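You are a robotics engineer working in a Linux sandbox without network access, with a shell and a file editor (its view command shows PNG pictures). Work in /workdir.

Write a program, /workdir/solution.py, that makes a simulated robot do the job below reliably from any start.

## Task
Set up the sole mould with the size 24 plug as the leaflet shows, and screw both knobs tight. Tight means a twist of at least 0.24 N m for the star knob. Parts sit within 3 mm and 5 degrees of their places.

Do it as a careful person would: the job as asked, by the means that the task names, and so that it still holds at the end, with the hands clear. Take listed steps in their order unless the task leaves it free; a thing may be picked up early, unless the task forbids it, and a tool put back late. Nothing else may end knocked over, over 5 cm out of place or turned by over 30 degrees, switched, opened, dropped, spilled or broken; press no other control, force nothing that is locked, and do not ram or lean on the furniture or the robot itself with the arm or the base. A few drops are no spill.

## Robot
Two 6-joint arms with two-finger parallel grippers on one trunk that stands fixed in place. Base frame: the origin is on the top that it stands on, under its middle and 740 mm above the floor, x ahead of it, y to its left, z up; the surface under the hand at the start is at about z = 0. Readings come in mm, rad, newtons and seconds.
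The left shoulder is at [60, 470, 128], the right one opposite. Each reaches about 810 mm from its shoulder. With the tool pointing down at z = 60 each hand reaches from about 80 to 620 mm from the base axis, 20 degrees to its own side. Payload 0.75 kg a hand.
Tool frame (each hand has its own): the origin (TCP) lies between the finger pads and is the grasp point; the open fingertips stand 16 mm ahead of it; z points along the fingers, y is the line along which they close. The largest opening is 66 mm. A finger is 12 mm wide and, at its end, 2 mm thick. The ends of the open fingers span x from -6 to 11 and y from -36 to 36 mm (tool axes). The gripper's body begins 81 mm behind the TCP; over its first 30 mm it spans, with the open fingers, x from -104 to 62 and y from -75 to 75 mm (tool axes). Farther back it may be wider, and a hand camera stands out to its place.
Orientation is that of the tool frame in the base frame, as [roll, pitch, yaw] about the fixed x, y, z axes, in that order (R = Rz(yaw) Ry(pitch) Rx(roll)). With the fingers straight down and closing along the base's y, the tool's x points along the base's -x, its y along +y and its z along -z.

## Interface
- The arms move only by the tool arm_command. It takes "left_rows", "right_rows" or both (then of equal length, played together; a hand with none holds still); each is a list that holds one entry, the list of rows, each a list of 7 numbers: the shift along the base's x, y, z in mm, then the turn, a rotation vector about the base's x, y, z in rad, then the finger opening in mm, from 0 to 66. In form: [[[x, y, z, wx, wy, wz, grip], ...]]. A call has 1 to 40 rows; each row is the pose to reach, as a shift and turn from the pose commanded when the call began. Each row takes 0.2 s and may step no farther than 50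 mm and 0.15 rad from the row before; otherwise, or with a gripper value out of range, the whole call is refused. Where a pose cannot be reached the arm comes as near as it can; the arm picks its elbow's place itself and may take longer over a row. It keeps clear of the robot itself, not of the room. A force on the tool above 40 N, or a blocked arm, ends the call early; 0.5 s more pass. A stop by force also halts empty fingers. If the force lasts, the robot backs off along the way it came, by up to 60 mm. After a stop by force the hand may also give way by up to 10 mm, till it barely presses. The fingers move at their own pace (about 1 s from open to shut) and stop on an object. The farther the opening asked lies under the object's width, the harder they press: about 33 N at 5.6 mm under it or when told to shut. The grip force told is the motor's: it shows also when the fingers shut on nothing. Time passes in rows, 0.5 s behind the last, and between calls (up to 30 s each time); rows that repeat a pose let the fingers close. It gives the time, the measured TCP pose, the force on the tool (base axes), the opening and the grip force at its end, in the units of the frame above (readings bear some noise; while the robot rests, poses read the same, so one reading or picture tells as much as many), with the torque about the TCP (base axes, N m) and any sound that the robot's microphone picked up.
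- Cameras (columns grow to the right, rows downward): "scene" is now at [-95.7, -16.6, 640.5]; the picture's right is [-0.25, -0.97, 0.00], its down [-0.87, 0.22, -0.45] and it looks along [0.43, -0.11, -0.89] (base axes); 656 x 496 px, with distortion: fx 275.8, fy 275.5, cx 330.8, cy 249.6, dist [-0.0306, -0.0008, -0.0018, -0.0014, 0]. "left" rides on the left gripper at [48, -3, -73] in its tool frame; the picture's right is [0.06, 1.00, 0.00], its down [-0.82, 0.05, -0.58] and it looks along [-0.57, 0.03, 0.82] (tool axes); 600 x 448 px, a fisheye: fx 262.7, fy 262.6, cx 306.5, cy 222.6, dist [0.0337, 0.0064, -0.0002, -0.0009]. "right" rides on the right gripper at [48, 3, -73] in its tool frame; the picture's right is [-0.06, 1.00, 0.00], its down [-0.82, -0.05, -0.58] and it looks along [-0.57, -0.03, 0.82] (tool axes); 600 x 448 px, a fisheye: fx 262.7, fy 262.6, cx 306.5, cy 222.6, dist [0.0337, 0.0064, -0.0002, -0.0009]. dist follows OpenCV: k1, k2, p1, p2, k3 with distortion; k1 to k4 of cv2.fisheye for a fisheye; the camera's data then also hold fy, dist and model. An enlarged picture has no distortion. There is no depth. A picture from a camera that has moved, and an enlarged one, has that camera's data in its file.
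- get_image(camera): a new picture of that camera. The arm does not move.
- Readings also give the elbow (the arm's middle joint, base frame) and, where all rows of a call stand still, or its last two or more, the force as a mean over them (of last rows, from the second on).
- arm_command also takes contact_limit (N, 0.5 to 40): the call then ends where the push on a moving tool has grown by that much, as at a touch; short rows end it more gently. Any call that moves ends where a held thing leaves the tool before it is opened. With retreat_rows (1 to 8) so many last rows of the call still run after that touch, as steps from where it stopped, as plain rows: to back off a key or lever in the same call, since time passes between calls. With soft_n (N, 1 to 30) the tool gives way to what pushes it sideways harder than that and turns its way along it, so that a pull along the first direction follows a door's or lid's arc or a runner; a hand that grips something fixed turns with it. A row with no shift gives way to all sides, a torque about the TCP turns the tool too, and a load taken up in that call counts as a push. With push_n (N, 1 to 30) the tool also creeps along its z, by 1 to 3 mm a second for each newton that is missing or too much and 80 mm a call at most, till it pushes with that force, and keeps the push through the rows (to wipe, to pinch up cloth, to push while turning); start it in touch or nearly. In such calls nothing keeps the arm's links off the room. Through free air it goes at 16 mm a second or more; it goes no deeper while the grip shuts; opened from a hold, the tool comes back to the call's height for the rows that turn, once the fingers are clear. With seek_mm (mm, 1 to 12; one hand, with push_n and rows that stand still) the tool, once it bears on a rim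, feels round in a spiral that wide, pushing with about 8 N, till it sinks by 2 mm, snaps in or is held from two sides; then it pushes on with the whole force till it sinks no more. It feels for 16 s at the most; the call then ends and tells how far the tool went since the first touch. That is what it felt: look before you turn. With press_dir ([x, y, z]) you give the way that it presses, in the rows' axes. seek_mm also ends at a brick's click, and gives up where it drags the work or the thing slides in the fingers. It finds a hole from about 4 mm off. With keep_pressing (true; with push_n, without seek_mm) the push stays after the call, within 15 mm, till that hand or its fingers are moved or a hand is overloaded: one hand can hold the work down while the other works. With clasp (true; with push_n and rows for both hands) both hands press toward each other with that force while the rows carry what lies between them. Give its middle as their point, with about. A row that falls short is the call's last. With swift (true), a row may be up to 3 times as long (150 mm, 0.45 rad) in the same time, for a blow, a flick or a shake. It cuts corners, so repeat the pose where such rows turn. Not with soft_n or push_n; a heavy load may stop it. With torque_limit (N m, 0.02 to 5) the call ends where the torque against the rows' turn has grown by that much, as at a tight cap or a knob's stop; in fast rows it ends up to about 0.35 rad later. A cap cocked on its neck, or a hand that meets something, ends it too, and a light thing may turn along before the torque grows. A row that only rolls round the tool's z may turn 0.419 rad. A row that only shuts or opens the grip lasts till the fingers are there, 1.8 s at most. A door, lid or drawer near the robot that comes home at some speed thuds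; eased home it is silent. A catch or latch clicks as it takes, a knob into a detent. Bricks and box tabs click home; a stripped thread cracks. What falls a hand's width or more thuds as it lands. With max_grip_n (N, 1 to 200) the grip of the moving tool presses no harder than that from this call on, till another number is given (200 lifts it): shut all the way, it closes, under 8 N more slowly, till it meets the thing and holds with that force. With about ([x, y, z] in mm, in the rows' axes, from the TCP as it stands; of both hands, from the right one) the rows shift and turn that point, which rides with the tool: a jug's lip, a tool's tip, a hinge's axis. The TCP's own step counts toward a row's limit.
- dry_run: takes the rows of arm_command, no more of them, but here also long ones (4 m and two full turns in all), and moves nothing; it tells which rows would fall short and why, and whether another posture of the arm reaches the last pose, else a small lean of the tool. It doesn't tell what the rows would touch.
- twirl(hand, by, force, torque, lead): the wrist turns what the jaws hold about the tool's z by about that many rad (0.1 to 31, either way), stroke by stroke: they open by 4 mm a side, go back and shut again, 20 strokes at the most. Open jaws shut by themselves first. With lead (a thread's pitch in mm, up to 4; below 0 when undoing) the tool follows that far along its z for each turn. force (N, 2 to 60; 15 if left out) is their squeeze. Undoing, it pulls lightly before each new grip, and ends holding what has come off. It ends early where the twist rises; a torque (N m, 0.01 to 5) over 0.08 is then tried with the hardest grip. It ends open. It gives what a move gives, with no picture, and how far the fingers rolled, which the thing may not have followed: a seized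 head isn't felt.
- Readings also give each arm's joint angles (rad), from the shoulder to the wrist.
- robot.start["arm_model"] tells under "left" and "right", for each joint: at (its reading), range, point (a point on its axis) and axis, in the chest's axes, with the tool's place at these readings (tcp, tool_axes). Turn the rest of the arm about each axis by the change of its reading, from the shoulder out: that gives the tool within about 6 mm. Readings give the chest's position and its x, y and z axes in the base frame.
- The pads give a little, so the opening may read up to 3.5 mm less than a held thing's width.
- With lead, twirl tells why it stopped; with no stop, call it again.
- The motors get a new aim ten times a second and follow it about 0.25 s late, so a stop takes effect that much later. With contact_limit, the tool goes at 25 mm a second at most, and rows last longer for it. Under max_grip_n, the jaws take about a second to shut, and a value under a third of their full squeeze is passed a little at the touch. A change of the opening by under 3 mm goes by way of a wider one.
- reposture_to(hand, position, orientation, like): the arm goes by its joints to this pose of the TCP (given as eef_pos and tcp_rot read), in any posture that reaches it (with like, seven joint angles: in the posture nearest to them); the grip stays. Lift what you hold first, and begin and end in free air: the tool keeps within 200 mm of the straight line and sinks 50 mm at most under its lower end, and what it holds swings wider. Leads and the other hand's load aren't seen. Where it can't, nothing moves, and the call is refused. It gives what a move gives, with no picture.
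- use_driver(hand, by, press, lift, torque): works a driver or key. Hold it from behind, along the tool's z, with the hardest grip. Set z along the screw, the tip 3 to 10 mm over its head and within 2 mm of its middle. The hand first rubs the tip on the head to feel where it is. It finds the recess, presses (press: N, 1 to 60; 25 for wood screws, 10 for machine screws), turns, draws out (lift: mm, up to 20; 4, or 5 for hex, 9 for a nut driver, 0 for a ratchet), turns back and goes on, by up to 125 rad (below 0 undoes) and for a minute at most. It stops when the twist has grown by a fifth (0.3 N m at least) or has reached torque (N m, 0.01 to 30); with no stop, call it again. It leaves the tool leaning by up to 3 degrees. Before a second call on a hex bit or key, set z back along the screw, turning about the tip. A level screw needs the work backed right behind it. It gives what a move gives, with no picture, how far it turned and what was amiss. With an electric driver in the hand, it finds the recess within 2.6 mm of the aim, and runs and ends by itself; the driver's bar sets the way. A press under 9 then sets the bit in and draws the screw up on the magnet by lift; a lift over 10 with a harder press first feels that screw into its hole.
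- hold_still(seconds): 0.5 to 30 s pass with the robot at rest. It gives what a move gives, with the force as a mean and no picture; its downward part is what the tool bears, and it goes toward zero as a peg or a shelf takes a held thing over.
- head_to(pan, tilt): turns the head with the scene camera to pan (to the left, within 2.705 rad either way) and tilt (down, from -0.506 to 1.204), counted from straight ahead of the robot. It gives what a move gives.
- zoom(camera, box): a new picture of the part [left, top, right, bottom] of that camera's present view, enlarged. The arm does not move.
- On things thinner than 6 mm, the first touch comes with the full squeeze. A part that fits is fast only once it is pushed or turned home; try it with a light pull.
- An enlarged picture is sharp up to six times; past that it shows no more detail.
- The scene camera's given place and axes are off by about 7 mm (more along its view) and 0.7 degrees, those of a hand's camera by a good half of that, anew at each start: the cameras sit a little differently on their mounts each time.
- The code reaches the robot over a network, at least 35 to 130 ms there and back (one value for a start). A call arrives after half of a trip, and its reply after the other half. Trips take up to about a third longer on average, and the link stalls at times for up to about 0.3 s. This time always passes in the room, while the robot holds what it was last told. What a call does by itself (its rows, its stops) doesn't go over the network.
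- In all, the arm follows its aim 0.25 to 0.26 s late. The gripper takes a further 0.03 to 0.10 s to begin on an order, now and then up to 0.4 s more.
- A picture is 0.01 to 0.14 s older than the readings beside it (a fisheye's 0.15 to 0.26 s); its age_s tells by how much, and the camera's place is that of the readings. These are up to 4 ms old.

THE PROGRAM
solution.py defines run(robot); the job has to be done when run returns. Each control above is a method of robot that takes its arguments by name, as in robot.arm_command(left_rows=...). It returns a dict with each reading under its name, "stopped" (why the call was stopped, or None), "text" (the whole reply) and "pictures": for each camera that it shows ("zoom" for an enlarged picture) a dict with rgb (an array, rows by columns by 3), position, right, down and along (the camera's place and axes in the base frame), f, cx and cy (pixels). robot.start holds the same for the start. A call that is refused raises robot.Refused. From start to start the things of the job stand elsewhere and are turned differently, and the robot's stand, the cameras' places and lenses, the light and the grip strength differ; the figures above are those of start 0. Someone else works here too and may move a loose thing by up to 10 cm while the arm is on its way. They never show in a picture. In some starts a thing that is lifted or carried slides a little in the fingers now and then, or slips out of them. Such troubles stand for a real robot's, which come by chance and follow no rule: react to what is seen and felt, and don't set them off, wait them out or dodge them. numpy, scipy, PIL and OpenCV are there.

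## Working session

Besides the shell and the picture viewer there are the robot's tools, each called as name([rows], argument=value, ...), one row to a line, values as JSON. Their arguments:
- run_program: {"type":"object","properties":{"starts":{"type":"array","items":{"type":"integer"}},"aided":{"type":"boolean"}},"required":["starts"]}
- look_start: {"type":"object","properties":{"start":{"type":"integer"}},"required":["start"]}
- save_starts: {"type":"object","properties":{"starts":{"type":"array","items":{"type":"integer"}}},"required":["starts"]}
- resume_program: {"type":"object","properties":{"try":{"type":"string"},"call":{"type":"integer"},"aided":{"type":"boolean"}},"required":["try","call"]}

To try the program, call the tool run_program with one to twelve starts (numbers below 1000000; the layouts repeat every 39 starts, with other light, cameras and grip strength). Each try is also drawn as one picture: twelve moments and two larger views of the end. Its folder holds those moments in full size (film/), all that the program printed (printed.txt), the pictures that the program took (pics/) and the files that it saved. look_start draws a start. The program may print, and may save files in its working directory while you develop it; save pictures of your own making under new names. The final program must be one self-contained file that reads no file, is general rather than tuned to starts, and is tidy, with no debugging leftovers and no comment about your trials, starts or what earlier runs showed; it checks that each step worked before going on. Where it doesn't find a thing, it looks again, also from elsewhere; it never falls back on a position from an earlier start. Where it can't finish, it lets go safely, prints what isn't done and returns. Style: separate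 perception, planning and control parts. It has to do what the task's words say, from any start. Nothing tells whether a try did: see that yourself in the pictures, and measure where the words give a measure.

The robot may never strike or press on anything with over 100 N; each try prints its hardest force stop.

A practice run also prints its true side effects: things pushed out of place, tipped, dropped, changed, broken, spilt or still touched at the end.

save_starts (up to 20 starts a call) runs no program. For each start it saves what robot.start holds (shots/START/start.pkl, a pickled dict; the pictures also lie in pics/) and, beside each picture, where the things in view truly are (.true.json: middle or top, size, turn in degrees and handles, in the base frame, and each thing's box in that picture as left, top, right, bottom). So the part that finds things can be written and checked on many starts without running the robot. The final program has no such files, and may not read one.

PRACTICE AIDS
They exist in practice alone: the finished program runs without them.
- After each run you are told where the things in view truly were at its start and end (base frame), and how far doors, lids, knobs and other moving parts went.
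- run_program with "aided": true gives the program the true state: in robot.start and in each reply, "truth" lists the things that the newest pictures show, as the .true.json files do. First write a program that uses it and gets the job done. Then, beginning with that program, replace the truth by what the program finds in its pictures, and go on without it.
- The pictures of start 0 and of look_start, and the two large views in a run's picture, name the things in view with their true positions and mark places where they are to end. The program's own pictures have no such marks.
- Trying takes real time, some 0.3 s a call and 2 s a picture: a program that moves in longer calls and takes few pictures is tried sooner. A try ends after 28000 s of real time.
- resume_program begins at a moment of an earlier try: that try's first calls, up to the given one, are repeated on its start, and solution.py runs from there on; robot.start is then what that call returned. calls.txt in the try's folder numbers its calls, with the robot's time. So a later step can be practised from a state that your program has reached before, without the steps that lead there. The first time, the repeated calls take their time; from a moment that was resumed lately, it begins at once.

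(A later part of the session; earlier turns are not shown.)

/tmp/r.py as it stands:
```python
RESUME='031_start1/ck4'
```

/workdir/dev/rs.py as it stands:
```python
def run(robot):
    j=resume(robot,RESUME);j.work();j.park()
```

run_program(starts=[0,2,3,5,6,7,8,9], aided=true)

```text
start 0: the program ran to its end; ended at 585 s after 475 calls; force stops 0; side effects: none; picture: runs/035_start0/film.png
truly, at the start (base frame, mm): heel insert middle [117.0, -73.0, 8.0], turned -141.0 degrees; waist insert middle [257.0, 147.0, 8.0], turned 8.0 degrees; toe insert middle [79.0, 221.0, 8.0], turned 75.0 degrees; size plug middle [126.0, -267.0, 8.0], turned -141.0 degrees; ring plate middle [437.0, 267.0, 7.0], turned -6.0 degrees; top plate middle [338.0, -398.0, 22.0], turned -77.0 degrees; star knob middle [135.0, -171.0, 14.0], turned -150.0 degrees; star knob middle [184.0, -254.0, 14.0], turned -93.0 degrees; mould leaflet middle [512.0, -33.0, 133.0], turned -90.0 degrees; size plug middle [155.0, -380.0, 8.0], turned -90.0 degrees; size plug middle [210.0, -410.0, 8.0], turned -90.0 degrees
truly, at the end (base frame, mm): heel insert middle [264.0, -16.0, 26.0], turned -90.0 degrees; waist insert middle [263.0, -59.0, 26.0], turned -89.0 degrees; toe insert middle [265.0, -114.0, 26.0], turned -90.0 degrees; size plug middle [263.0, -58.0, 26.0], turned -92.0 degrees; ring plate middle [265.0, -71.0, 33.0], turned -90.0 degrees; top plate middle [265.0, -70.0, 59.0], turned -90.0 degrees; star knob middle [228.0, 16.0, 62.0], turned 72.0 degrees; star knob middle [302.0, -156.0, 62.0], turned 133.0 degrees; size plug middle [210.0, -410.0, 8.0], turned -90.0 degrees; size plug middle [155.0, -380.0, 8.0], turned -90.0 degrees; sealed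 wax tin middle [545.0, -470.0, 30.0], turned -78.0 degrees

start 2: the program ran to its end; ended at 380 s after 341 calls; force stops 0; side effects: none; picture: runs/035_start2/film.png
truly, at the start (base frame, mm): heel insert middle [168.0, 269.0, 8.0], turned 59.0 degrees; waist insert middle [74.0, 322.0, 8.0], turned -78.0 degrees; toe insert middle [206.0, 134.0, 8.0], turned -176.0 degrees; size plug middle [207.0, -328.0, 8.0], turned 72.0 degrees; ring plate middle [429.0, 199.0, 7.0], turned 67.0 degrees; top plate middle [448.0, -440.0, 22.0], turned 180.0 degrees; star knob middle [316.0, -252.0, 14.0], turned 174.0 degrees; star knob middle [483.0, -237.0, 14.0], turned 114.0 degrees; mould leaflet middle [634.0, -70.0, 133.0], turned -90.0 degrees; size plug middle [255.0, -380.0, 8.0], turned -90.0 degrees; size plug middle [310.0, -410.0, 8.0], turned -90.0 degrees
truly, at the end (base frame, mm): heel insert middle [364.0, -16.0, 26.0], turned -90.0 degrees; waist insert middle [363.0, -61.0, 26.0], turned -90.0 degrees; toe insert middle [365.0, -114.0, 26.0], turned -90.0 degrees; size plug middle [364.0, -60.0, 26.0], turned -91.0 degrees; ring plate middle [429.0, 199.0, 7.0], turned 67.0 degrees; top plate middle [448.0, -440.0, 22.0], turned 180.0 degrees; star knob middle [316.0, -252.0, 14.0], turned 174.0 degrees; star knob middle [483.0, -237.0, 14.0], turned 114.0 degrees; size plug middle [310.0, -410.0, 8.0], turned -90.0 degrees; size plug middle [255.0, -380.0, 8.0], turned -90.0 degrees; sealed wax tin middle [645.0, -470.0, 30.0], turned -78.0 degrees
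 192 Setback: the size 24 plug is not where it was
 213 Setback: the size 24 plug is not where it was
 234 Setback: the size 24 plug is not where it was
 255 Setback: the size 24 plug is not where it was
 304 Setback: the size 24 plug does not sit in its place
 337 Setback: the fingers missed the size 24 plug
 339 Not done: size 24 plug, ring plate, top plate, star knob, star knob

start 3: the program ran to its end; ended at 699 s after 618 calls; force stops 0; side effects: none; picture: runs/035_start3/film.png
truly, at the start (base frame, mm): heel insert middle [137.0, -94.0, 8.0], turned 144.0 degrees; waist insert middle [215.0, -42.0, 8.0], turned 172.0 degrees; toe insert middle [267.0, 187.0, 8.0], turned 67.0 degrees; size plug middle [91.0, -347.0, 8.0], turned 2.0 degrees; ring plate middle [291.0, 376.0, 7.0], turned -25.0 degrees; top plate middle [406.0, -382.0, 22.0], turned -143.0 degrees; star knob middle [371.0, -219.0, 14.0], turned -77.0 degrees; star knob middle [97.0, -218.0, 14.0], turned -69.0 degrees; mould leaflet middle [525.0, 38.0, 133.0], turned -90.0 degrees; size plug middle [205.0, -330.0, 8.0], turned -90.0 degrees; size plug middle [260.0, -360.0, 8.0], turned -90.0 degrees
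truly, at the end (base frame, mm): heel insert middle [314.0, 33.0, 26.0], turned -91.0 degrees; waist insert middle [313.0, -11.0, 26.0], turned -90.0 degrees; toe insert middle [314.0, -65.0, 26.0], turned -90.0 degrees; size plug middle [313.0, -10.0, 26.0], turned -89.0 degrees; ring plate middle [315.0, -20.0, 33.0], turned -90.0 degrees; top plate middle [315.0, -20.0, 59.0], turned -90.0 degrees; star knob middle [352.0, -106.0, 62.0], turned -168.0 degrees; star knob middle [60.0, -210.0, 17.0], turned -69.0 degrees; size plug middle [260.0, -360.0, 8.0], turned -90.0 degrees; size plug middle [205.0, -330.0, 8.0], turned -90.0 degrees; sealed wax tin middle [595.0, -420.0, 30.0], turned -78.0 degrees
  36 Setback: the heel insert is not where it was
 252 Setback: the left arm was stopped: stopped (left hand): the arm was blocked; the commanded pose is now the mea
 376 Setback: the right arm was stopped: stopped in row 7 (right hand): the held thing left the tool; the commanded
 503 Setback: the star knob is out of reach
 526 Setback: the star knob is out of reach
 549 Setback: the star knob is out of reach
 572 Setback: the star knob is out of reach
 595 Setback: the star knob is out of reach
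 618 Setback: the star knob is out of reach
 618 Not done: star knob

start 5: the program ran to its end; ended at 307 s after 282 calls; force stops 0; side effects: none; picture: runs/035_start5/film.png
truly, at the start (base frame, mm): heel insert middle [165.0, 14.0, 8.0], turned 140.0 degrees; waist insert middle [302.0, 319.0, 8.0], turned -2.0 degrees; toe insert middle [240.0, 517.0, 8.0], turned -157.0 degrees; size plug middle [254.0, -201.0, 8.0], turned -30.0 degrees; ring plate middle [500.0, 368.0, 7.0], turned -10.0 degrees; top plate middle [457.0, -343.0, 22.0], turned 119.0 degrees; star knob middle [110.0, -129.0, 14.0], turned -53.0 degrees; star knob middle [150.0, -331.0, 14.0], turned 159.0 degrees; size plug middle [310.0, -310.0, 8.0], turned -90.0 degrees; size plug middle [255.0, -280.0, 8.0], turned -90.0 degrees; sealed wax tin middle [645.0, -370.0, 30.0], turned -78.0 degrees
truly, at the end (base frame, mm): heel insert middle [364.0, 83.0, 26.0], turned -90.0 degrees; waist insert middle [363.0, 39.0, 26.0], turned -90.0 degrees; toe insert middle [365.0, -14.0, 26.0], turned -90.0 degrees; size plug middle [262.0, -243.0, 9.0], turned -20.0 degrees; ring plate middle [500.0, 368.0, 7.0], turned -10.0 degrees; top plate middle [457.0, -343.0, 22.0], turned 119.0 degrees; star knob middle [110.0, -129.0, 14.0], turned -53.0 degrees; star knob middle [150.0, -331.0, 14.0], turned 159.0 degrees; size plug middle [310.0, -310.0, 8.0], turned -90.0 degrees; size plug middle [255.0, -280.0, 8.0], turned -90.0 degrees
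 173 Setback: the right arm was stopped: stopped in row 8 (right hand): the held thing left the tool; the commanded
 198 Setback: the size 24 plug is out of reach
 219 Setback: the size 24 plug is out of reach
 240 Setback: the size 24 plug is out of reach
 261 Setback: the size 24 plug is out of reach
 282 Setback: the size 24 plug is out of reach
 282 Not done: size 24 plug, ring plate, top plate, star knob, star knob

start 6: the program ran to its end; ended at 699 s after 575 calls; force stops 0; side effects: none; picture: runs/035_start6/film.png
truly, at the start (base frame, mm): heel insert middle [202.0, 101.0, 8.0], turned 41.0 degrees; waist insert middle [184.0, 257.0, 8.0], turned 178.0 degrees; toe insert middle [230.0, 522.0, 8.0], turned 175.0 degrees; size plug middle [87.0, -358.0, 8.0], turned 14.0 degrees; ring plate middle [459.0, 413.0, 7.0], turned 34.0 degrees; top plate middle [438.0, -311.0, 22.0], turned 105.0 degrees; star knob middle [180.0, -74.0, 14.0], turned 43.0 degrees; star knob middle [393.0, -137.0, 14.0], turned -104.0 degrees; sealed wax tin middle [595.0, -370.0, 30.0], turned -78.0 degrees; size plug middle [260.0, -310.0, 8.0], turned -90.0 degrees; size plug middle [205.0, -280.0, 8.0], turned -90.0 degrees
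truly, at the end (base frame, mm): heel insert middle [314.0, 84.0, 26.0], turned -91.0 degrees; waist insert middle [314.0, 40.0, 26.0], turned -90.0 degrees; toe insert middle [314.0, -14.0, 26.0], turned -90.0 degrees; size plug middle [315.0, 42.0, 26.0], turned -89.0 degrees; ring plate middle [315.0, 30.0, 33.0], turned -90.0 degrees; top plate middle [315.0, 30.0, 59.0], turned -90.0 degrees; star knob middle [352.0, -56.0, 62.0], turned -48.0 degrees; star knob middle [278.0, 116.0, 62.0], turned 133.0 degrees; size plug middle [260.0, -310.0, 8.0], turned -90.0 degrees; size plug middle [205.0, -280.0, 8.0], turned -90.0 degrees; sealed wax tin middle [595.0, -370.0, 30.0], turned -78.0 degrees
 174 Setback: the size 24 plug is not where it was

start 7: the program ran to its end; ended at 720 s after 570 calls; force stops 0; side effects: none; picture: runs/035_start7/film.png
truly, at the start (base frame, mm): heel insert middle [209.0, 2.0, 8.0], turned -138.0 degrees; waist insert middle [237.0, 170.0, 8.0], turned 169.0 degrees; toe insert middle [117.0, 240.0, 8.0], turned -161.0 degrees; size plug middle [133.0, 13.0, 8.0], turned -50.0 degrees; ring plate middle [374.0, 404.0, 7.0], turned -18.0 degrees; top plate middle [422.0, -311.0, 22.0], turned -96.0 degrees; star knob middle [252.0, -368.0, 14.0], turned 128.0 degrees; star knob middle [449.0, -148.0, 14.0], turned -2.0 degrees; mould leaflet middle [616.0, 144.0, 133.0], turned -93.0 degrees; size plug middle [255.0, -280.0, 8.0], turned -90.0 degrees; size plug middle [310.0, -310.0, 8.0], turned -90.0 degrees
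truly, at the end (base frame, mm): heel insert middle [365.0, 85.0, 26.0], turned -90.0 degrees; waist insert middle [364.0, 41.0, 26.0], turned -90.0 degrees; toe insert middle [365.0, -14.0, 26.0], turned -90.0 degrees; size plug middle [364.0, 42.0, 26.0], turned -86.0 degrees; ring plate middle [365.0, 30.0, 33.0], turned -90.0 degrees; top plate middle [365.0, 31.0, 59.0], turned -90.0 degrees; star knob middle [402.0, -56.0, 62.0], turned 73.0 degrees; star knob middle [328.0, 116.0, 62.0], turned -107.0 degrees; size plug middle [310.0, -310.0, 8.0], turned -90.0 degrees; size plug middle [255.0, -280.0, 8.0], turned -90.0 degrees
  36 Setback: the heel insert is not where it was
 188 Setback: the size 24 plug is not where it was

start 8: the program ran to its end; ended at 400 s after 347 calls; force stops 0; side effects: none; picture: runs/035_start8/film.png
truly, at the start (base frame, mm): heel insert middle [197.0, -150.0, 8.0], turned 30.0 degrees; waist insert middle [467.0, 119.0, 8.0], turned 39.0 degrees; toe insert middle [105.0, 150.0, 8.0], turned 157.0 degrees; size plug middle [106.0, -281.0, 8.0], turned -7.0 degrees; ring plate middle [356.0, 338.0, 7.0], turned -32.0 degrees; top plate middle [337.0, -535.0, 22.0], turned -158.0 degrees; star knob middle [228.0, -18.0, 14.0], turned -13.0 degrees; star knob middle [435.0, -227.0, 14.0], turned 80.0 degrees; mould leaflet middle [620.0, -8.0, 133.0], turned -89.0 degrees; size plug middle [255.0, -380.0, 8.0], turned -90.0 degrees; size plug middle [310.0, -410.0, 8.0], turned -90.0 degrees
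truly, at the end (base frame, mm): heel insert middle [364.0, -16.0, 26.0], turned -91.0 degrees; waist insert middle [364.0, -60.0, 26.0], turned -91.0 degrees; toe insert middle [365.0, -115.0, 26.0], turned -90.0 degrees; size plug middle [364.0, -59.0, 26.0], turned -93.0 degrees; ring plate middle [356.0, 338.0, 7.0], turned -32.0 degrees; top plate middle [337.0, -535.0, 22.0], turned -158.0 degrees; star knob middle [228.0, -18.0, 14.0], turned -13.0 degrees; star knob middle [435.0, -227.0, 14.0], turned 80.0 degrees; size plug middle [310.0, -410.0, 8.0], turned -90.0 degrees; size plug middle [255.0, -380.0, 8.0], turned -90.0 degrees
 114 Setback: the left arm was stopped: stopped (left hand): the held thing left the tool; the commanded pose is no
 218 Setback: the size 24 plug does not sit in its place
 251 Setback: the fingers missed the size 24 plug
 275 Setback: the size 24 plug is out of reach
 304 Setback: the fingers missed the size 24 plug
 328 Setback: the size 24 plug is out of reach
 347 Setback: the size 24 plug is out of reach
 347 Not done: size 24 plug, ring plate, top plate, star knob, star knob

start 9: the program ran to its end; ended at 336 s after 283 calls; force stops 0; side effects: none; picture: runs/035_start9/film.png
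truly, at the start (base frame, mm): heel insert middle [159.0, 135.0, 8.0], turned -58.0 degrees; waist insert middle [163.0, 2.0, 8.0], turned 43.0 degrees; toe insert middle [433.0, 373.0, 8.0], turned 70.0 degrees; size plug middle [374.0, -308.0, 8.0], turned -8.0 degrees; ring plate middle [381.0, 199.0, 7.0], turned 176.0 degrees; top plate middle [127.0, -221.0, 22.0], turned 135.0 degrees; star knob middle [477.0, -24.0, 14.0], turned -69.0 degrees; star knob middle [298.0, -482.0, 14.0], turned 150.0 degrees; mould leaflet middle [634.0, -70.0, 133.0], turned -90.0 degrees; size plug middle [255.0, -380.0, 8.0], turned -90.0 degrees
truly, at the end (base frame, mm): heel insert middle [364.0, -16.0, 26.0], turned -90.0 degrees; waist insert middle [363.0, -60.0, 26.0], turned -90.0 degrees; toe insert middle [364.0, -115.0, 26.0], turned -90.0 degrees; size plug middle [374.0, -308.0, 8.0], turned -8.0 degrees; ring plate middle [381.0, 199.0, 7.0], turned 176.0 degrees; top plate middle [127.0, -221.0, 22.0], turned 135.0 degrees; star knob middle [477.0, -24.0, 14.0], turned -69.0 degrees; star knob middle [298.0, -482.0, 14.0], turned 150.0 degrees; size plug middle [310.0, -410.0, 8.0], turned -90.0 degrees; size plug middle [255.0, -380.0, 8.0], turned -90.0 degrees; sealed wax tin middle [645.0, -470.0, 30.0], turned -78.0 degrees
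 174 Setback: the size 24 plug is not where it was
 195 Setback: the size 24 plug is not where it was
 216 Setback: the size 24 plug is not where it was
 237 Setback: the size 24 plug is not where it was
 258 Setback: the size 24 plug is not where it was
 279 Setback: the size 24 plug is not where it was
 281 Not done: size 24 plug, ring plate, top plate, star knob, star knob
```

```bash
cd /workdir; ls; wc -l src/*.py; cat dev/build.sh; cat dev/rs.sh; cat dev/ck.py; ls runs | tail -20
```

```text
dev
pics
runs
shots
solution.py
src
start0
tmp
    13 src/00_head.py
     2 src/01_debug.py
    84 src/10_geometry.py
    41 src/15_arms.py
   158 src/20_shapes.py
   226 src/30_camera.py
   132 src/33_search.py
    75 src/35_fingers.py
    63 src/38_calibration.py
   211 src/40_scene.py
    98 src/45_eye.py
   230 src/50_plan.py
   227 src/70_hand.py
   447 src/80_job.py
     8 src/90_main.py
  2015 total
#!/bin/bash
cd /workdir; cat src/*.py $@ > solution.py
#!/bin/bash
# rs.sh 031_start1/ck4
cd /workdir; echo "RESUME='$1'" > /tmp/r.py; dev/build.sh dev/ck.py /tmp/r.py dev/rs.py; grep -h "CHECKPOINT $(basename $1) " runs/$(dirname $1)/*.txt | head -1

import pickle,os,time
np.set_printoptions(precision=2,suppress=True,linewidth=200)
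class Counting:
    def __init__(s,r,n=0): s.r=r;s.n=n;s.start=r.start;s.Refused=r.Refused
    def __getattr__(s,k):
        f=getattr(s.r,k)
        def g(**a):
            s.n+=1
            return f(**a)
        return g
def CHECKPOINT(j,name=None):
    robot=j.robot;name=name or 'ck%d'%j.done
    class P(pickle.Pickler):
        def persistent_id(s,o):
            if o is robot: return 'robot'
            if isinstance(o,type) and globals().get(o.__name__) is o: return ('c',o.__name__)
            if isinstance(o,Prism):
                for k,v in SHAPES.items():
                    for i,p in enumerate(v):
                        if p is o: return ('p',k,i)
    log('CHECKPOINT',name,robot.n,max(h.reply['time_s'] for h in j.hands),'real %.0f'%(time.time()-T0))
    with open(name+'.pkl','wb') as f: P(f).dump((j,robot.n))
def load(path,robot):
    class U(pickle.Unpickler):
        def persistent_load(s,i): return robot if i=='robot' else globals()[i[1]] if i[0]=='c' else SHAPES[i[1]][i[2]]
    j,robot.n=U(open(path,'rb')).load();return j
T0=time.time()
_print=print
def log(*a,**k):
    with open('log.txt','a') as f: _print('%4d'%(ROBOT[0].n if ROBOT else 0),*a,**k,file=f)
def print(*a,**k):
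    log(*a,**k)
    if str(a[0])!='Done:': _print('%4d'%(ROBOT[0].n if ROBOT else 0),' '.join(map(str,a))[:110])
ROBOT=[]
_run=run
def run(robot):
    robot=Counting(robot);ROBOT.append(robot);_run(robot)
def resume(robot,path):
    robot=Counting(robot);ROBOT.append(robot);return load('/workdir/runs/'+path+'.pkl',robot)
026_start2
027_start2
028_start2
029_start11
030_start11
031_start0
031_start1
031_start2
031_start4
032_start1
033_start1
034_start1
035_start0
035_start2
035_start3
035_start5
035_start6
035_start7
035_start8
035_start9
```

```bash
cd /workdir; cat src/80_job.py
```

```text
STEPS = ("heel", "toe", "waist", "plug", "ring", "top", "knob", "knob")
NAMES = {"heel": "heel insert", "toe": "toe insert", "waist": "waist insert", "plug": "size 24 plug",
         "ring": "ring plate", "top": "top plate", "knob": "star knob", "mould": "mould"}
# Where the hands wait, as x, distance to the side and z, and the head's pan and tilt, for each way of looking.
LOOKOUTS = (((290, 450, 300), 0.0, 1.0), ((130, 250, 330), -0.45, 1.0), ((130, 250, 330), 0.45, 1.0),
            ((400, 420, 330), 0.0, 1.2))
# Heel and toe go in a little short of their ends, and are then pushed there to make room for the waist.
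END_PLAY = {"heel": -1.5, "toe": 0.6}
# How far a part's underside may seem to stand above its seat; a knob has only to be on its thread.
PROUD = {"plug": 5.0, "knob": 10.5}
TIGHT = 0.42
ROLL_LIMIT = 2.78


def lowest_and_highest(kind, pose, goal):
    """How far the lowest and the highest point of a part's underside are above where they are to be."""
    outline = SHAPES[kind][0].loops[0][0][::8]
    heights = carry(pose, np.c_[outline, np.zeros(len(outline))])[:, 2] - goal[2, 3]
    return heights.min(), heights.max()


def spiral(radius):
    """Sideways shifts that wind out to a radius and back to the middle."""
    angle = np.linspace(0, 6 * np.pi, 25)[1:]
    return radius * np.c_[np.cos(angle), np.sin(angle)] * np.clip(np.minimum(angle / 4.5, (angle[-1] - angle) / 3), 0, 1)[:, None]


class Job:
    def __init__(self, robot):
        self.robot = robot
        self.scene = Scene(robot)
        self.hands = [Hand(robot, side) for side in SIDES]
        self.planner = Planner(self.scene, self.hands)
        self.failed_grasps, self.wrong_plugs = [], []
        self.stale = True
        self.done = 0

    # -- Looking --

    def park(self, place=LOOKOUTS[0][0]):
        for hand in sorted(self.hands, key=lambda hand: hand.parked is not None):
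            if hand.parked != place:
                pose = frame(fingers_down(np.pi), np.multiply(place, (1, -SIDES[hand.side], 1)))
                hand.follow(self.planner.route(hand, pose), pace=48)
                hand.parked = place

    def candidates(self, kind):
        things = [thing for thing in self.scene.all(kind) if not thing.seated]
        if kind == "plug":
            things = [plug for plug in things if all(norm(plug.place - place) > 8 for place in self.wrong_plugs)]
            return [plug for plug in sorted(things, key=lambda plug: plug.size)[-1:] if plug.size > -0.05]
        return things

    def find(self, kind):
        """The loose parts of a kind, after a look at the table with both arms out of the way."""
        for place, pan, tilt in LOOKOUTS:
            self.park(place)
            sight = self.scene.overlook(pan, tilt)
            if self.stale or self.scene.disturbed(sight) or not self.candidates(kind):
                self.scene.survey(sight)
            self.stale = not self.scene.all("mould")
            if not self.stale and len(self.candidates(kind)) < STEPS[self.done:].count(kind):
                self.scene.search_aloft(sight, kind)
            if not self.stale and self.candidates(kind):
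                self.park()
                return self.candidates(kind)
        raise Setback(f"the {NAMES['mould' if self.stale else kind]} was not found")

    def wake(self, hand):
        """Before its first work, a hand gets its bearings over the mould."""
        if hand.eye.mount is not None:
            return
        for heading, height in ((0.7, 130), (-0.5, 110), (1.7, 120)):
            side = SIDES[hand.side]
            place = self.scene.mould.place + (-70, -90 * side, height)
            hand.follow(self.planner.route(hand, frame(fingers_down(np.pi + heading * side), place)))
            if hand.eye.mount is not None or hand.eye.find_mount(hand.opening):
                self.look(hand)
        if hand.eye.mount is None:
            raise Setback(f"the {hand.side} camera does not show the fingers")

    def loosen(self, target=None):
        """Allows for things having shifted a little since the last picture."""
        for thing in self.scene.things:
            shift, yaw = (0, 0) if thing.kind in ("mould", "leaflet") else (2.0, 0.03) if thing is target else (0.6, 0.008)
            thing.cov = lying(thing.kind, shift, yaw)

    def look(self, hand, read=False):
        """Measures where the hand truly is and how it holds its part; with read, also how a plug's digits stand."""
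        focus = (carry(hand.pose @ hand.held.pose, 15 * UP), 20) if read else None
        sight = hand.eye.take(hand.joints, hand.opening, focus)
        if hand.held:
            hand.held.cov = np.diag(np.square([1.5, 0.7, 1.5, 0.03, 0.06, 0.03]))
            before = hand.held.pose
            share = hand.eye.measure_held(sight, hand.held)
            DEBUG and log("  held", round(share, 2), (difference(hand.held.pose, before) * [1, 1, 1, 57, 57, 57]).round(1))
            if share < 0.45 or not hand.holding:
                raise Setback(f"the {NAMES[hand.held.kind]} has slipped")
            if read:
                self.scene.read_size(View([], hand.eye.mount), sight.pictures[-1], hand.held)
        self.loosen()
        hand.eye.settle(sight, self.scene.things)

    def look_at(self, hand, thing, read=False):
        """Measures where a loose thing lies; with read, also the size on a plug."""
        if thing.place[2] > 3:
            if not self.inspect(hand, thing, (1.5, 1.5, 1.5, 0.04, 0.04, 0.03)):
                raise Setback(f"the {NAMES[thing.kind]} is not where it was")
            return
        sight = hand.eye.take(hand.joints, hand.opening, (thing.place + 15 * UP, 20) if read else None)
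        self.loosen(thing)
        if hand.eye.settle(sight, self.scene.things).get(thing, 0) < 0.55:
            raise Setback(f"the {NAMES[thing.kind]} is not where it was")
        if read:
            self.scene.read_size(sight, sight.pictures[-1], thing)
            if thing.size < 0:
                self.wrong_plugs.append(thing.place)
                raise Setback("the plug is of another size")

    def inspect(self, hand, thing, spread):
        """Measures also the height and tilt of a thing that was let go; tells whether it was seen."""
        sight, others = hand.eye.take(hand.joints, hand.opening), self.scene.besides(thing)
        self.loosen()
        hand.eye.settle(sight, others, [thing])
        thing.cov = spread if np.ndim(spread) == 2 else np.diag(np.square(spread))
        before = thing.pose
        share = measure(View(sight.pictures, sight.pose), thing, others)
        DEBUG and log("  inspect", thing.kind, round(share, 2), (difference(thing.pose, before) * [1, 1, 1, 57, 57, 57]).round(1))
        return share > 0.45

    # -- Picking and placing --

    def pick(self, move):
        hand, thing, grasp = move.hand, move.thing, move.grasp
        hand.grip = grasp.opening
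        hand.follow(self.planner.route(hand, approach(thing.pose @ grasp.entry)[1]))
        self.look_at(hand, thing)
        hand.go(approach(thing.pose @ grasp.entry)[0])
        self.look_at(hand, thing, read=thing.kind == "plug")
        self.failed_grasps.append((hand, grasp))
        hand.lower(shifted(thing.pose @ grasp.entry, 16 * UP))
        hand.sink(thing.pose @ grasp.entry)
        if thing.kind == "toe":
            hand.go(thing.pose @ grasp.tool)
        DEBUG and log("  at", (difference(hand.pose, thing.pose @ grasp.tool) * [1, 1, 1, 57, 57, 57]).round(1))
        hand.set_grip(0)
        DEBUG and log("  gripped", hand.opening, grasp.width, hand.reply[hand.side + "_gripper_force"])
        if abs(hand.opening + 0.7 - grasp.width) > 3.5:
            raise Setback(f"the fingers missed the {NAMES[thing.kind]}")
        self.scene.things.remove(thing)
        hand.held, hand.grasp = Thing(thing.kind, inverse(hand.pose) @ thing.pose), grasp
        hand.held.pose[1, 3] = inverse(grasp.tool)[1, 3]
        hand.held.size = thing.size
        hand.go(*approach(hand.pose, RISE.get(thing.kind, 22.0) if thing.place[2] > 3 else 22.0))
        self.look(hand)
        self.failed_grasps.pop()

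    def bring(self, hand, goal, rise):
        """Carries the held part to a place above its goal."""
        near, over = approach(goal @ inverse(hand.held.pose), rise)
        hand.follow(self.planner.route(hand, over))
        self.look(hand)

    def release(self, hand):
        """Lets go of the held part; returns it as a thing of the scene."""
        hand.trim = hand.trim * (not hand.laden)
        thing, hand.held = hand.held, None
        thing.pose = hand.pose @ thing.pose
        self.scene.things.append(thing)
        hand.set_grip(min(hand.grasp.opening, hand.opening + 12))
        return thing

    def put_down(self, hand, goal):
        """Sets the held part on the table."""
        self.bring(hand, goal, 22.0)
        hand.lower(hand.tool_for(goal, 20 if hand.laden else 8))
        self.look(hand)
        hand.descend(goal, -0.5, free=3)
        thing = self.release(hand)
        thing.pose = flat(*thing.place[:2], yaw_of(thing.pose))
        hand.go(*approach(hand.pose))

    def aim_for(self, kind, goal):
        """The seat, made to suit the parts that lie around it."""
        if kind == "waist":
            mould = self.scene.mould.pose
            slack = [(inverse(mould @ SEATS[end]) @ self.scene.all(end)[0].pose)[0, 3] for end in ("heel", "toe")]
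            return goal @ flat(np.clip(np.mean(slack), -1, 1), 0)
        if kind == "plug":
            return frame(goal[:3, :3], carry(self.scene.all("waist")[0].pose, (*PLUG_IN_WAIST, 0)))
        return goal @ flat(-END_PLAY.get(kind, 0), 0)

    def hover(self, hand, seat, height):
        """Brings the held part exactly over its seat."""
        for k in range(5):
            hand.lower(hand.tool_for(self.aim_for(hand.held.kind, seat), height))
            if k != 1:
                self.look(hand)
            miss = difference(hand.pose @ hand.held.pose, shifted(self.aim_for(hand.held.kind, seat), height * UP))
            DEBUG and log("  hover", (miss * [1, 1, 1, 57, 57, 57]).round(1), (hand.trim * 1000).round())
            if k > 1 and norm(miss[:2]) < (1.2 if hand.laden else 0.7) and abs(miss[2]) < (3 if hand.laden else 1.5):
                break

    def release_height(self, hand):
        """The height above its seat down to which the part can be led before the fingertips touch."""
        kind = hand.held.kind
        tips = np.concatenate([finger_points([(-2.3, 1, 16), (7.4, 1, 16)], hand.opening, side) for side in (-1, 1)])
        spare = carry(inverse(hand.held.pose), tips)[:, 2].min()
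        return max(DROP[kind], RIMS[kind][-1] + 1.2 - spare)

    def is_past(self, hand, goal, rim):
        self.look(hand)
        low, high = lowest_and_highest(hand.held.kind, hand.pose @ hand.held.pose, goal)
        DEBUG and log("  rim %.1f low %.1f high %.1f" % (rim, low, high),
                      (difference(hand.pose @ hand.held.pose, goal) * [1, 1, 1, 57, 57, 57]).round(1), hand.push)
        return high < rim - 1

    def passes(self, hand, goal, rim):
        """Sinks a small part lightly past a rim, feeling around if it catches there."""
        height = max(rim - 3.2, self.release_height(hand))
        tool = hand.tool_for(goal, height)
        if rim == RIMS[hand.held.kind][0]:
            hand.lower(tool, rim + 5 - height, touching=True)
        else:
            hand.sink(tool)
        if self.is_past(hand, goal, rim):
            return True
        hand.sway(tool, spiral(1.5))
        return self.is_past(hand, goal, rim)

    def insert_small(self, hand, seat):
        """Leads an insert, the plug or a knob down into its seat; tells whether it went in."""
        kind = hand.held.kind
        self.hover(hand, seat, RIMS[kind][0] + 3.5)
        goal = self.aim_for(kind, seat)
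        if not all(self.passes(hand, goal, rim) for rim in RIMS[kind]):
            return False
        hand.sink(hand.tool_for(goal, self.release_height(hand)))
        if kind in END_PLAY:
            hand.go(hand.tool_for(seat @ flat(2.0 * np.sign(END_PLAY[kind]), 0), self.release_height(hand)))
        return True

    def insert_plate(self, hand, seat):
        """Leads a plate down over the studs; once on them it only goes down, for it would jam if it were lifted."""
        studs, rim = RIMS[hand.held.kind]
        self.hover(hand, seat, studs + 16)
        hand.descend(seat, studs - 6, free=studs + 3)
        if not self.is_past(hand, seat, studs):
            return False
        hand.descend(seat, self.release_height(hand))
        for _ in range(2):
            if self.is_past(hand, seat, rim + 0.5):
                break
            hand.sway(hand.tool_for(seat, self.release_height(hand)), spiral(2.0))
        return True

    def insert(self, hand, seat):
        """Brings the held part to its seat and into it, with a new start from above if it catches."""
        kind = hand.held.kind
        clear = RIMS[kind][0] + (24 if hand.laden else 10)
        goal = shifted(seat, DROP[kind] * UP)
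        if kind == "top":
            # The plate hides the mould from the hand's camera, so this gets its bearings beside it first.
            self.bring(hand, shifted(goal, (-65, 0, 0)), RISE[kind] - 25)
        else:
            self.bring(hand, goal, RISE.get(kind, 22.0))
        hand.go(hand.tool_for(seat, clear))
        for _ in range(5):
            self.look(hand, read=kind == "plug")
            if (self.planner.strain(hand, hand.tool_for(seat, 0)) == np.inf
                    or tilt_of(hand.grasp.tool @ hand.held.pose) > 0.35):
                break
            if self.insert_plate(hand, seat) if hand.laden else self.insert_small(hand, seat):
                DEBUG and log("  down", (difference(hand.pose @ hand.held.pose, seat) * [1, 1, 1, 57, 57, 57]).round(1), hand.push)
                return
            hand.lift(clear - lowest_and_highest(kind, hand.pose @ hand.held.pose, seat)[0])
        raise Setback(f"the {NAMES[kind]} does not go in")

    def sits(self, thing):
        """Notes and tells whether a thing that was measured lies in its seat."""
        seat = min(self.seats(thing.kind), key=lambda seat: norm(seat[:3, 3] - thing.place))
        low, high = lowest_and_highest(thing.kind, thing.pose, seat)
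        DEBUG and log("  sits", thing.kind, round(low, 1), round(high, 1), (difference(thing.pose, seat) * [1, 1, 1, 57, 57, 57]).round(1))
        thing.seated = (high < PROUD.get(thing.kind, 2.5) and norm((thing.place - seat[:3, 3])[:2]) < 2.8
                        and (thing.kind in PERIOD or abs(wrapped(yaw_of(thing.pose) - yaw_of(seat))) < 0.08))
        if thing.seated:
            thing.pose = flat(*thing.place[:2], yaw_of(thing.pose), (thing.pose if thing.kind == "knob" else seat)[2, 3])
        return thing.seated

    def leave(self, hand, seat):
        """Lets go of the part in its seat, and checks that it sits there."""
        thing = self.release(hand)
        thing.pose = flat(*thing.place[:2], yaw_of(thing.pose), seat[2, 3])
        hand.go(*approach(hand.pose, 16.0))
        spread = (0.5, 0.5, 3, 0.01, 0.01, 0) if thing.kind == "plug" else (0.8, 0.8, 1.2, 0.02, 0.02, 0.015)
        if not (self.inspect(hand, thing, spread) and self.sits(thing)):
            raise Setback(f"the {NAMES[thing.kind]} does not sit in its place")

    def visit(self, thing):
        """Has a hand look closely at a part that lies on the mould or on a plate; returns that hand."""
        doubt, level = thing.cov, flat(*thing.place[:2], yaw_of(thing.pose), thing.place[2] + 8)
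        cost, hand, grasp = min(((self.planner.station(hand, grasp, thing, level, True), hand, grasp)
                                 for hand in self.hands for grasp in GRASPS[thing.kind]), key=lambda option: option[0])
        if cost == np.inf:
            raise Setback(f"the {NAMES[thing.kind]} is out of reach")
        self.wake(hand)
        hand.grip = max(grasp.opening, 50)
        hand.follow(self.planner.route(hand, approach(level @ grasp.tool, 12.0)[1]))
        if not self.inspect(hand, thing, doubt):
            raise Setback(f"the {NAMES[thing.kind]} is not where it seemed")
        return hand

    # -- The knobs --

    def start_knob(self, hand, seat):
        """Gives the held knob, which is on its stud, its first turn."""
        hand.roll(ROLL_LIMIT - hand.arm.sense * hand.joints[5], 0.3, torque=0.2)
        knob = self.release(hand)
        knob.pose = flat(*seat[:2, 3], yaw_of(knob.pose), knob.place[2])
        return knob

    def regrip(self, hand, knob):
        """Winds the open hand back and takes the knob again; returns how high that still stands."""
        for looked in (False, True):
            tools = [knob.pose @ grasp.tool for grasp in GRASPS["knob"] if not grasp.tilt]
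            rolls = [hand.arm.sense * hand.joints_for(tool)[5] for tool in tools]
            if not looked:
                choice = np.argmin([roll if roll > -ROLL_LIMIT else np.inf for roll in rolls])
                hand.roll(rolls[choice] - hand.arm.sense * hand.joints[5], 0.41)
                if not self.inspect(hand, knob, (0.3, 0.3, 1.0, 0, 0, 0.06)):
                    raise Setback("the star knob is not on its stud")
        hand.lower(tools[choice], 3)
        hand.set_grip(0)
        if abs(hand.opening - GRASPS["knob"][0].width) > 3.5:
            raise Setback("the fingers missed the star knob")
        return knob.place[2] - PLATES_TOP

    def tighten(self, hand, knob):
        """Screws the knob down stroke by stroke, and then twists it in small steps till it is tight."""
        for _ in range(14):
            height = self.regrip(hand, knob)
            grip = inverse(hand.pose) @ knob.pose
            before = hand.joints[5]
            free = hand.roll(ROLL_LIMIT - 0.3 - hand.arm.sense * hand.joints[5], 0.3 if height > 1.9 else 0.13, torque=0.15)
            twists = [hand.twist]
            while (not free or twists[-1] > 0.15) and hand.arm.sense * hand.command[5] < ROLL_LIMIT + 0.15 and min(twists[-2:] + [0] * (len(twists) < 2)) < TIGHT:
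                hand.roll(0.05 if twists[-1] < TIGHT else 0.005, 0.1)
                twists.append(hand.twist)
            turned = abs(hand.joints[5] - before)
            DEBUG and log("  stroke from %.1f turned %.2f" % (height, turned), free, np.round(twists, 2), hand.opening, hand.push)
            knob.pose = flat(*knob.place[:2], yaw_of(hand.pose @ grip), max(PLATES_TOP, knob.place[2] - 0.2 * turned))
            hand.set_grip(50)
            if len(twists) > 1 and min(twists[-2:]) >= TIGHT:
                break
        else:
            raise Setback("the star knob does not get tight")
        seen = self.inspect(hand, knob, (0.3, 0.3, 1.0, 0, 0, 0.06))
        DEBUG and log("  tight at", knob.place[2] - PLATES_TOP)
        hand.go(*approach(hand.pose))
        if not seen or knob.place[2] > PLATES_TOP + 2:
            raise Setback("the star knob is stuck above the plate")
        knob.seated = knob.tight = True

    # -- The steps --

    def seats(self, kind):
        """The poses in which a part of a kind can be set in."""
        mould = self.scene.mould.pose
        if kind != "knob":
            return [mould @ SEATS[kind]]
        taken = [knob.place[:2] for knob in self.scene.all(kind) if knob.tight]
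        return [mould @ flat(*post, k * np.pi / 6, PLATES_TOP) for post in POSTS for k in range(12)
                if all(norm(carry(mould, (*post, 0))[:2] - place) > 10 for place in taken)]

    def plan(self, things):
        seats = self.seats(things[0].kind)
        moves = [self.planner.transfer(thing, seats, self.failed_grasps) for thing in things]
        if not any(moves):
            raise Setback(f"the {NAMES[things[0].kind]} is out of reach")
        move = min(filter(None, moves), key=lambda move: move.cost)
        DEBUG and log("MOVE", move.thing.kind, move.hand.side, round(move.cost, 2), move.grasp.tilt, move.final, move.thing.place.round(), move.goal[:2, 3].round())
        return move

    def fit_part(self, kind):
        """Takes a part to its seat, by way of the table where one grasp cannot do it."""
        for _ in range(4):
            things = self.find(kind)
            for thing in [thing for thing in things if thing.place[2] > 3]:
                hand = self.visit(thing)
                if self.sits(thing):
                    return self.tighten(hand, thing) if kind == "knob" else None
                self.park()
                things = [thing]
            move = self.plan(things)
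            self.wake(move.hand)
            self.pick(move)
            if not move.final:
                self.put_down(move.hand, move.goal)
                continue
            self.insert(move.hand, move.goal)
            if kind == "knob":
                return self.tighten(move.hand, self.start_knob(move.hand, move.goal))
            return self.leave(move.hand, move.goal)
        raise Setback(f"the {NAMES[kind]} cannot be brought to the mould")

    def let_go(self, hand):
        """Brings a hand out of its work, and sets down on the table what it still holds."""
        if hand.held and hand.holding:
            kind = hand.held.kind
            hand.lift(max(5.0, 75 - (hand.pose @ hand.held.pose)[2, 3]))
            lying_there = Thing(kind, hand.pose @ hand.held.pose)
            spot = self.planner.relay_spot(lying_there, (hand, hand.grasp), (hand, hand.grasp))
            if spot is not None:
                self.put_down(hand, spot)
                return
        hand.held = None
        if hand.parked is None:
            hand.set_grip(min(OPEN, max(hand.grip, hand.opening + 12)))
            hand.lift(max(5.0, 100 - hand.pose[2, 3]))

    def recover(self):
        self.stale = True
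        for hand in self.hands:
            for _ in range(3):
                try:
                    self.let_go(hand)
                    break
                except Setback as why:
                    print("While letting go:", why)

    def work(self):
        """Does the steps in their order, each with several attempts; tells whether all were done."""
        setbacks = 0
        while self.done < len(STEPS) and setbacks < 6:
            try:
                self.fit_part(STEPS[self.done])
                print("Done:", NAMES[STEPS[self.done]])
                self.done, setbacks = self.done + 1, 0
                self.failed_grasps.clear()
                DEBUG and CHECKPOINT(self)
            except (Setback, self.robot.Refused) as why:
                print("Setback:", why)
                setbacks += 1
                self.recover()
        return self.done == len(STEPS)
```

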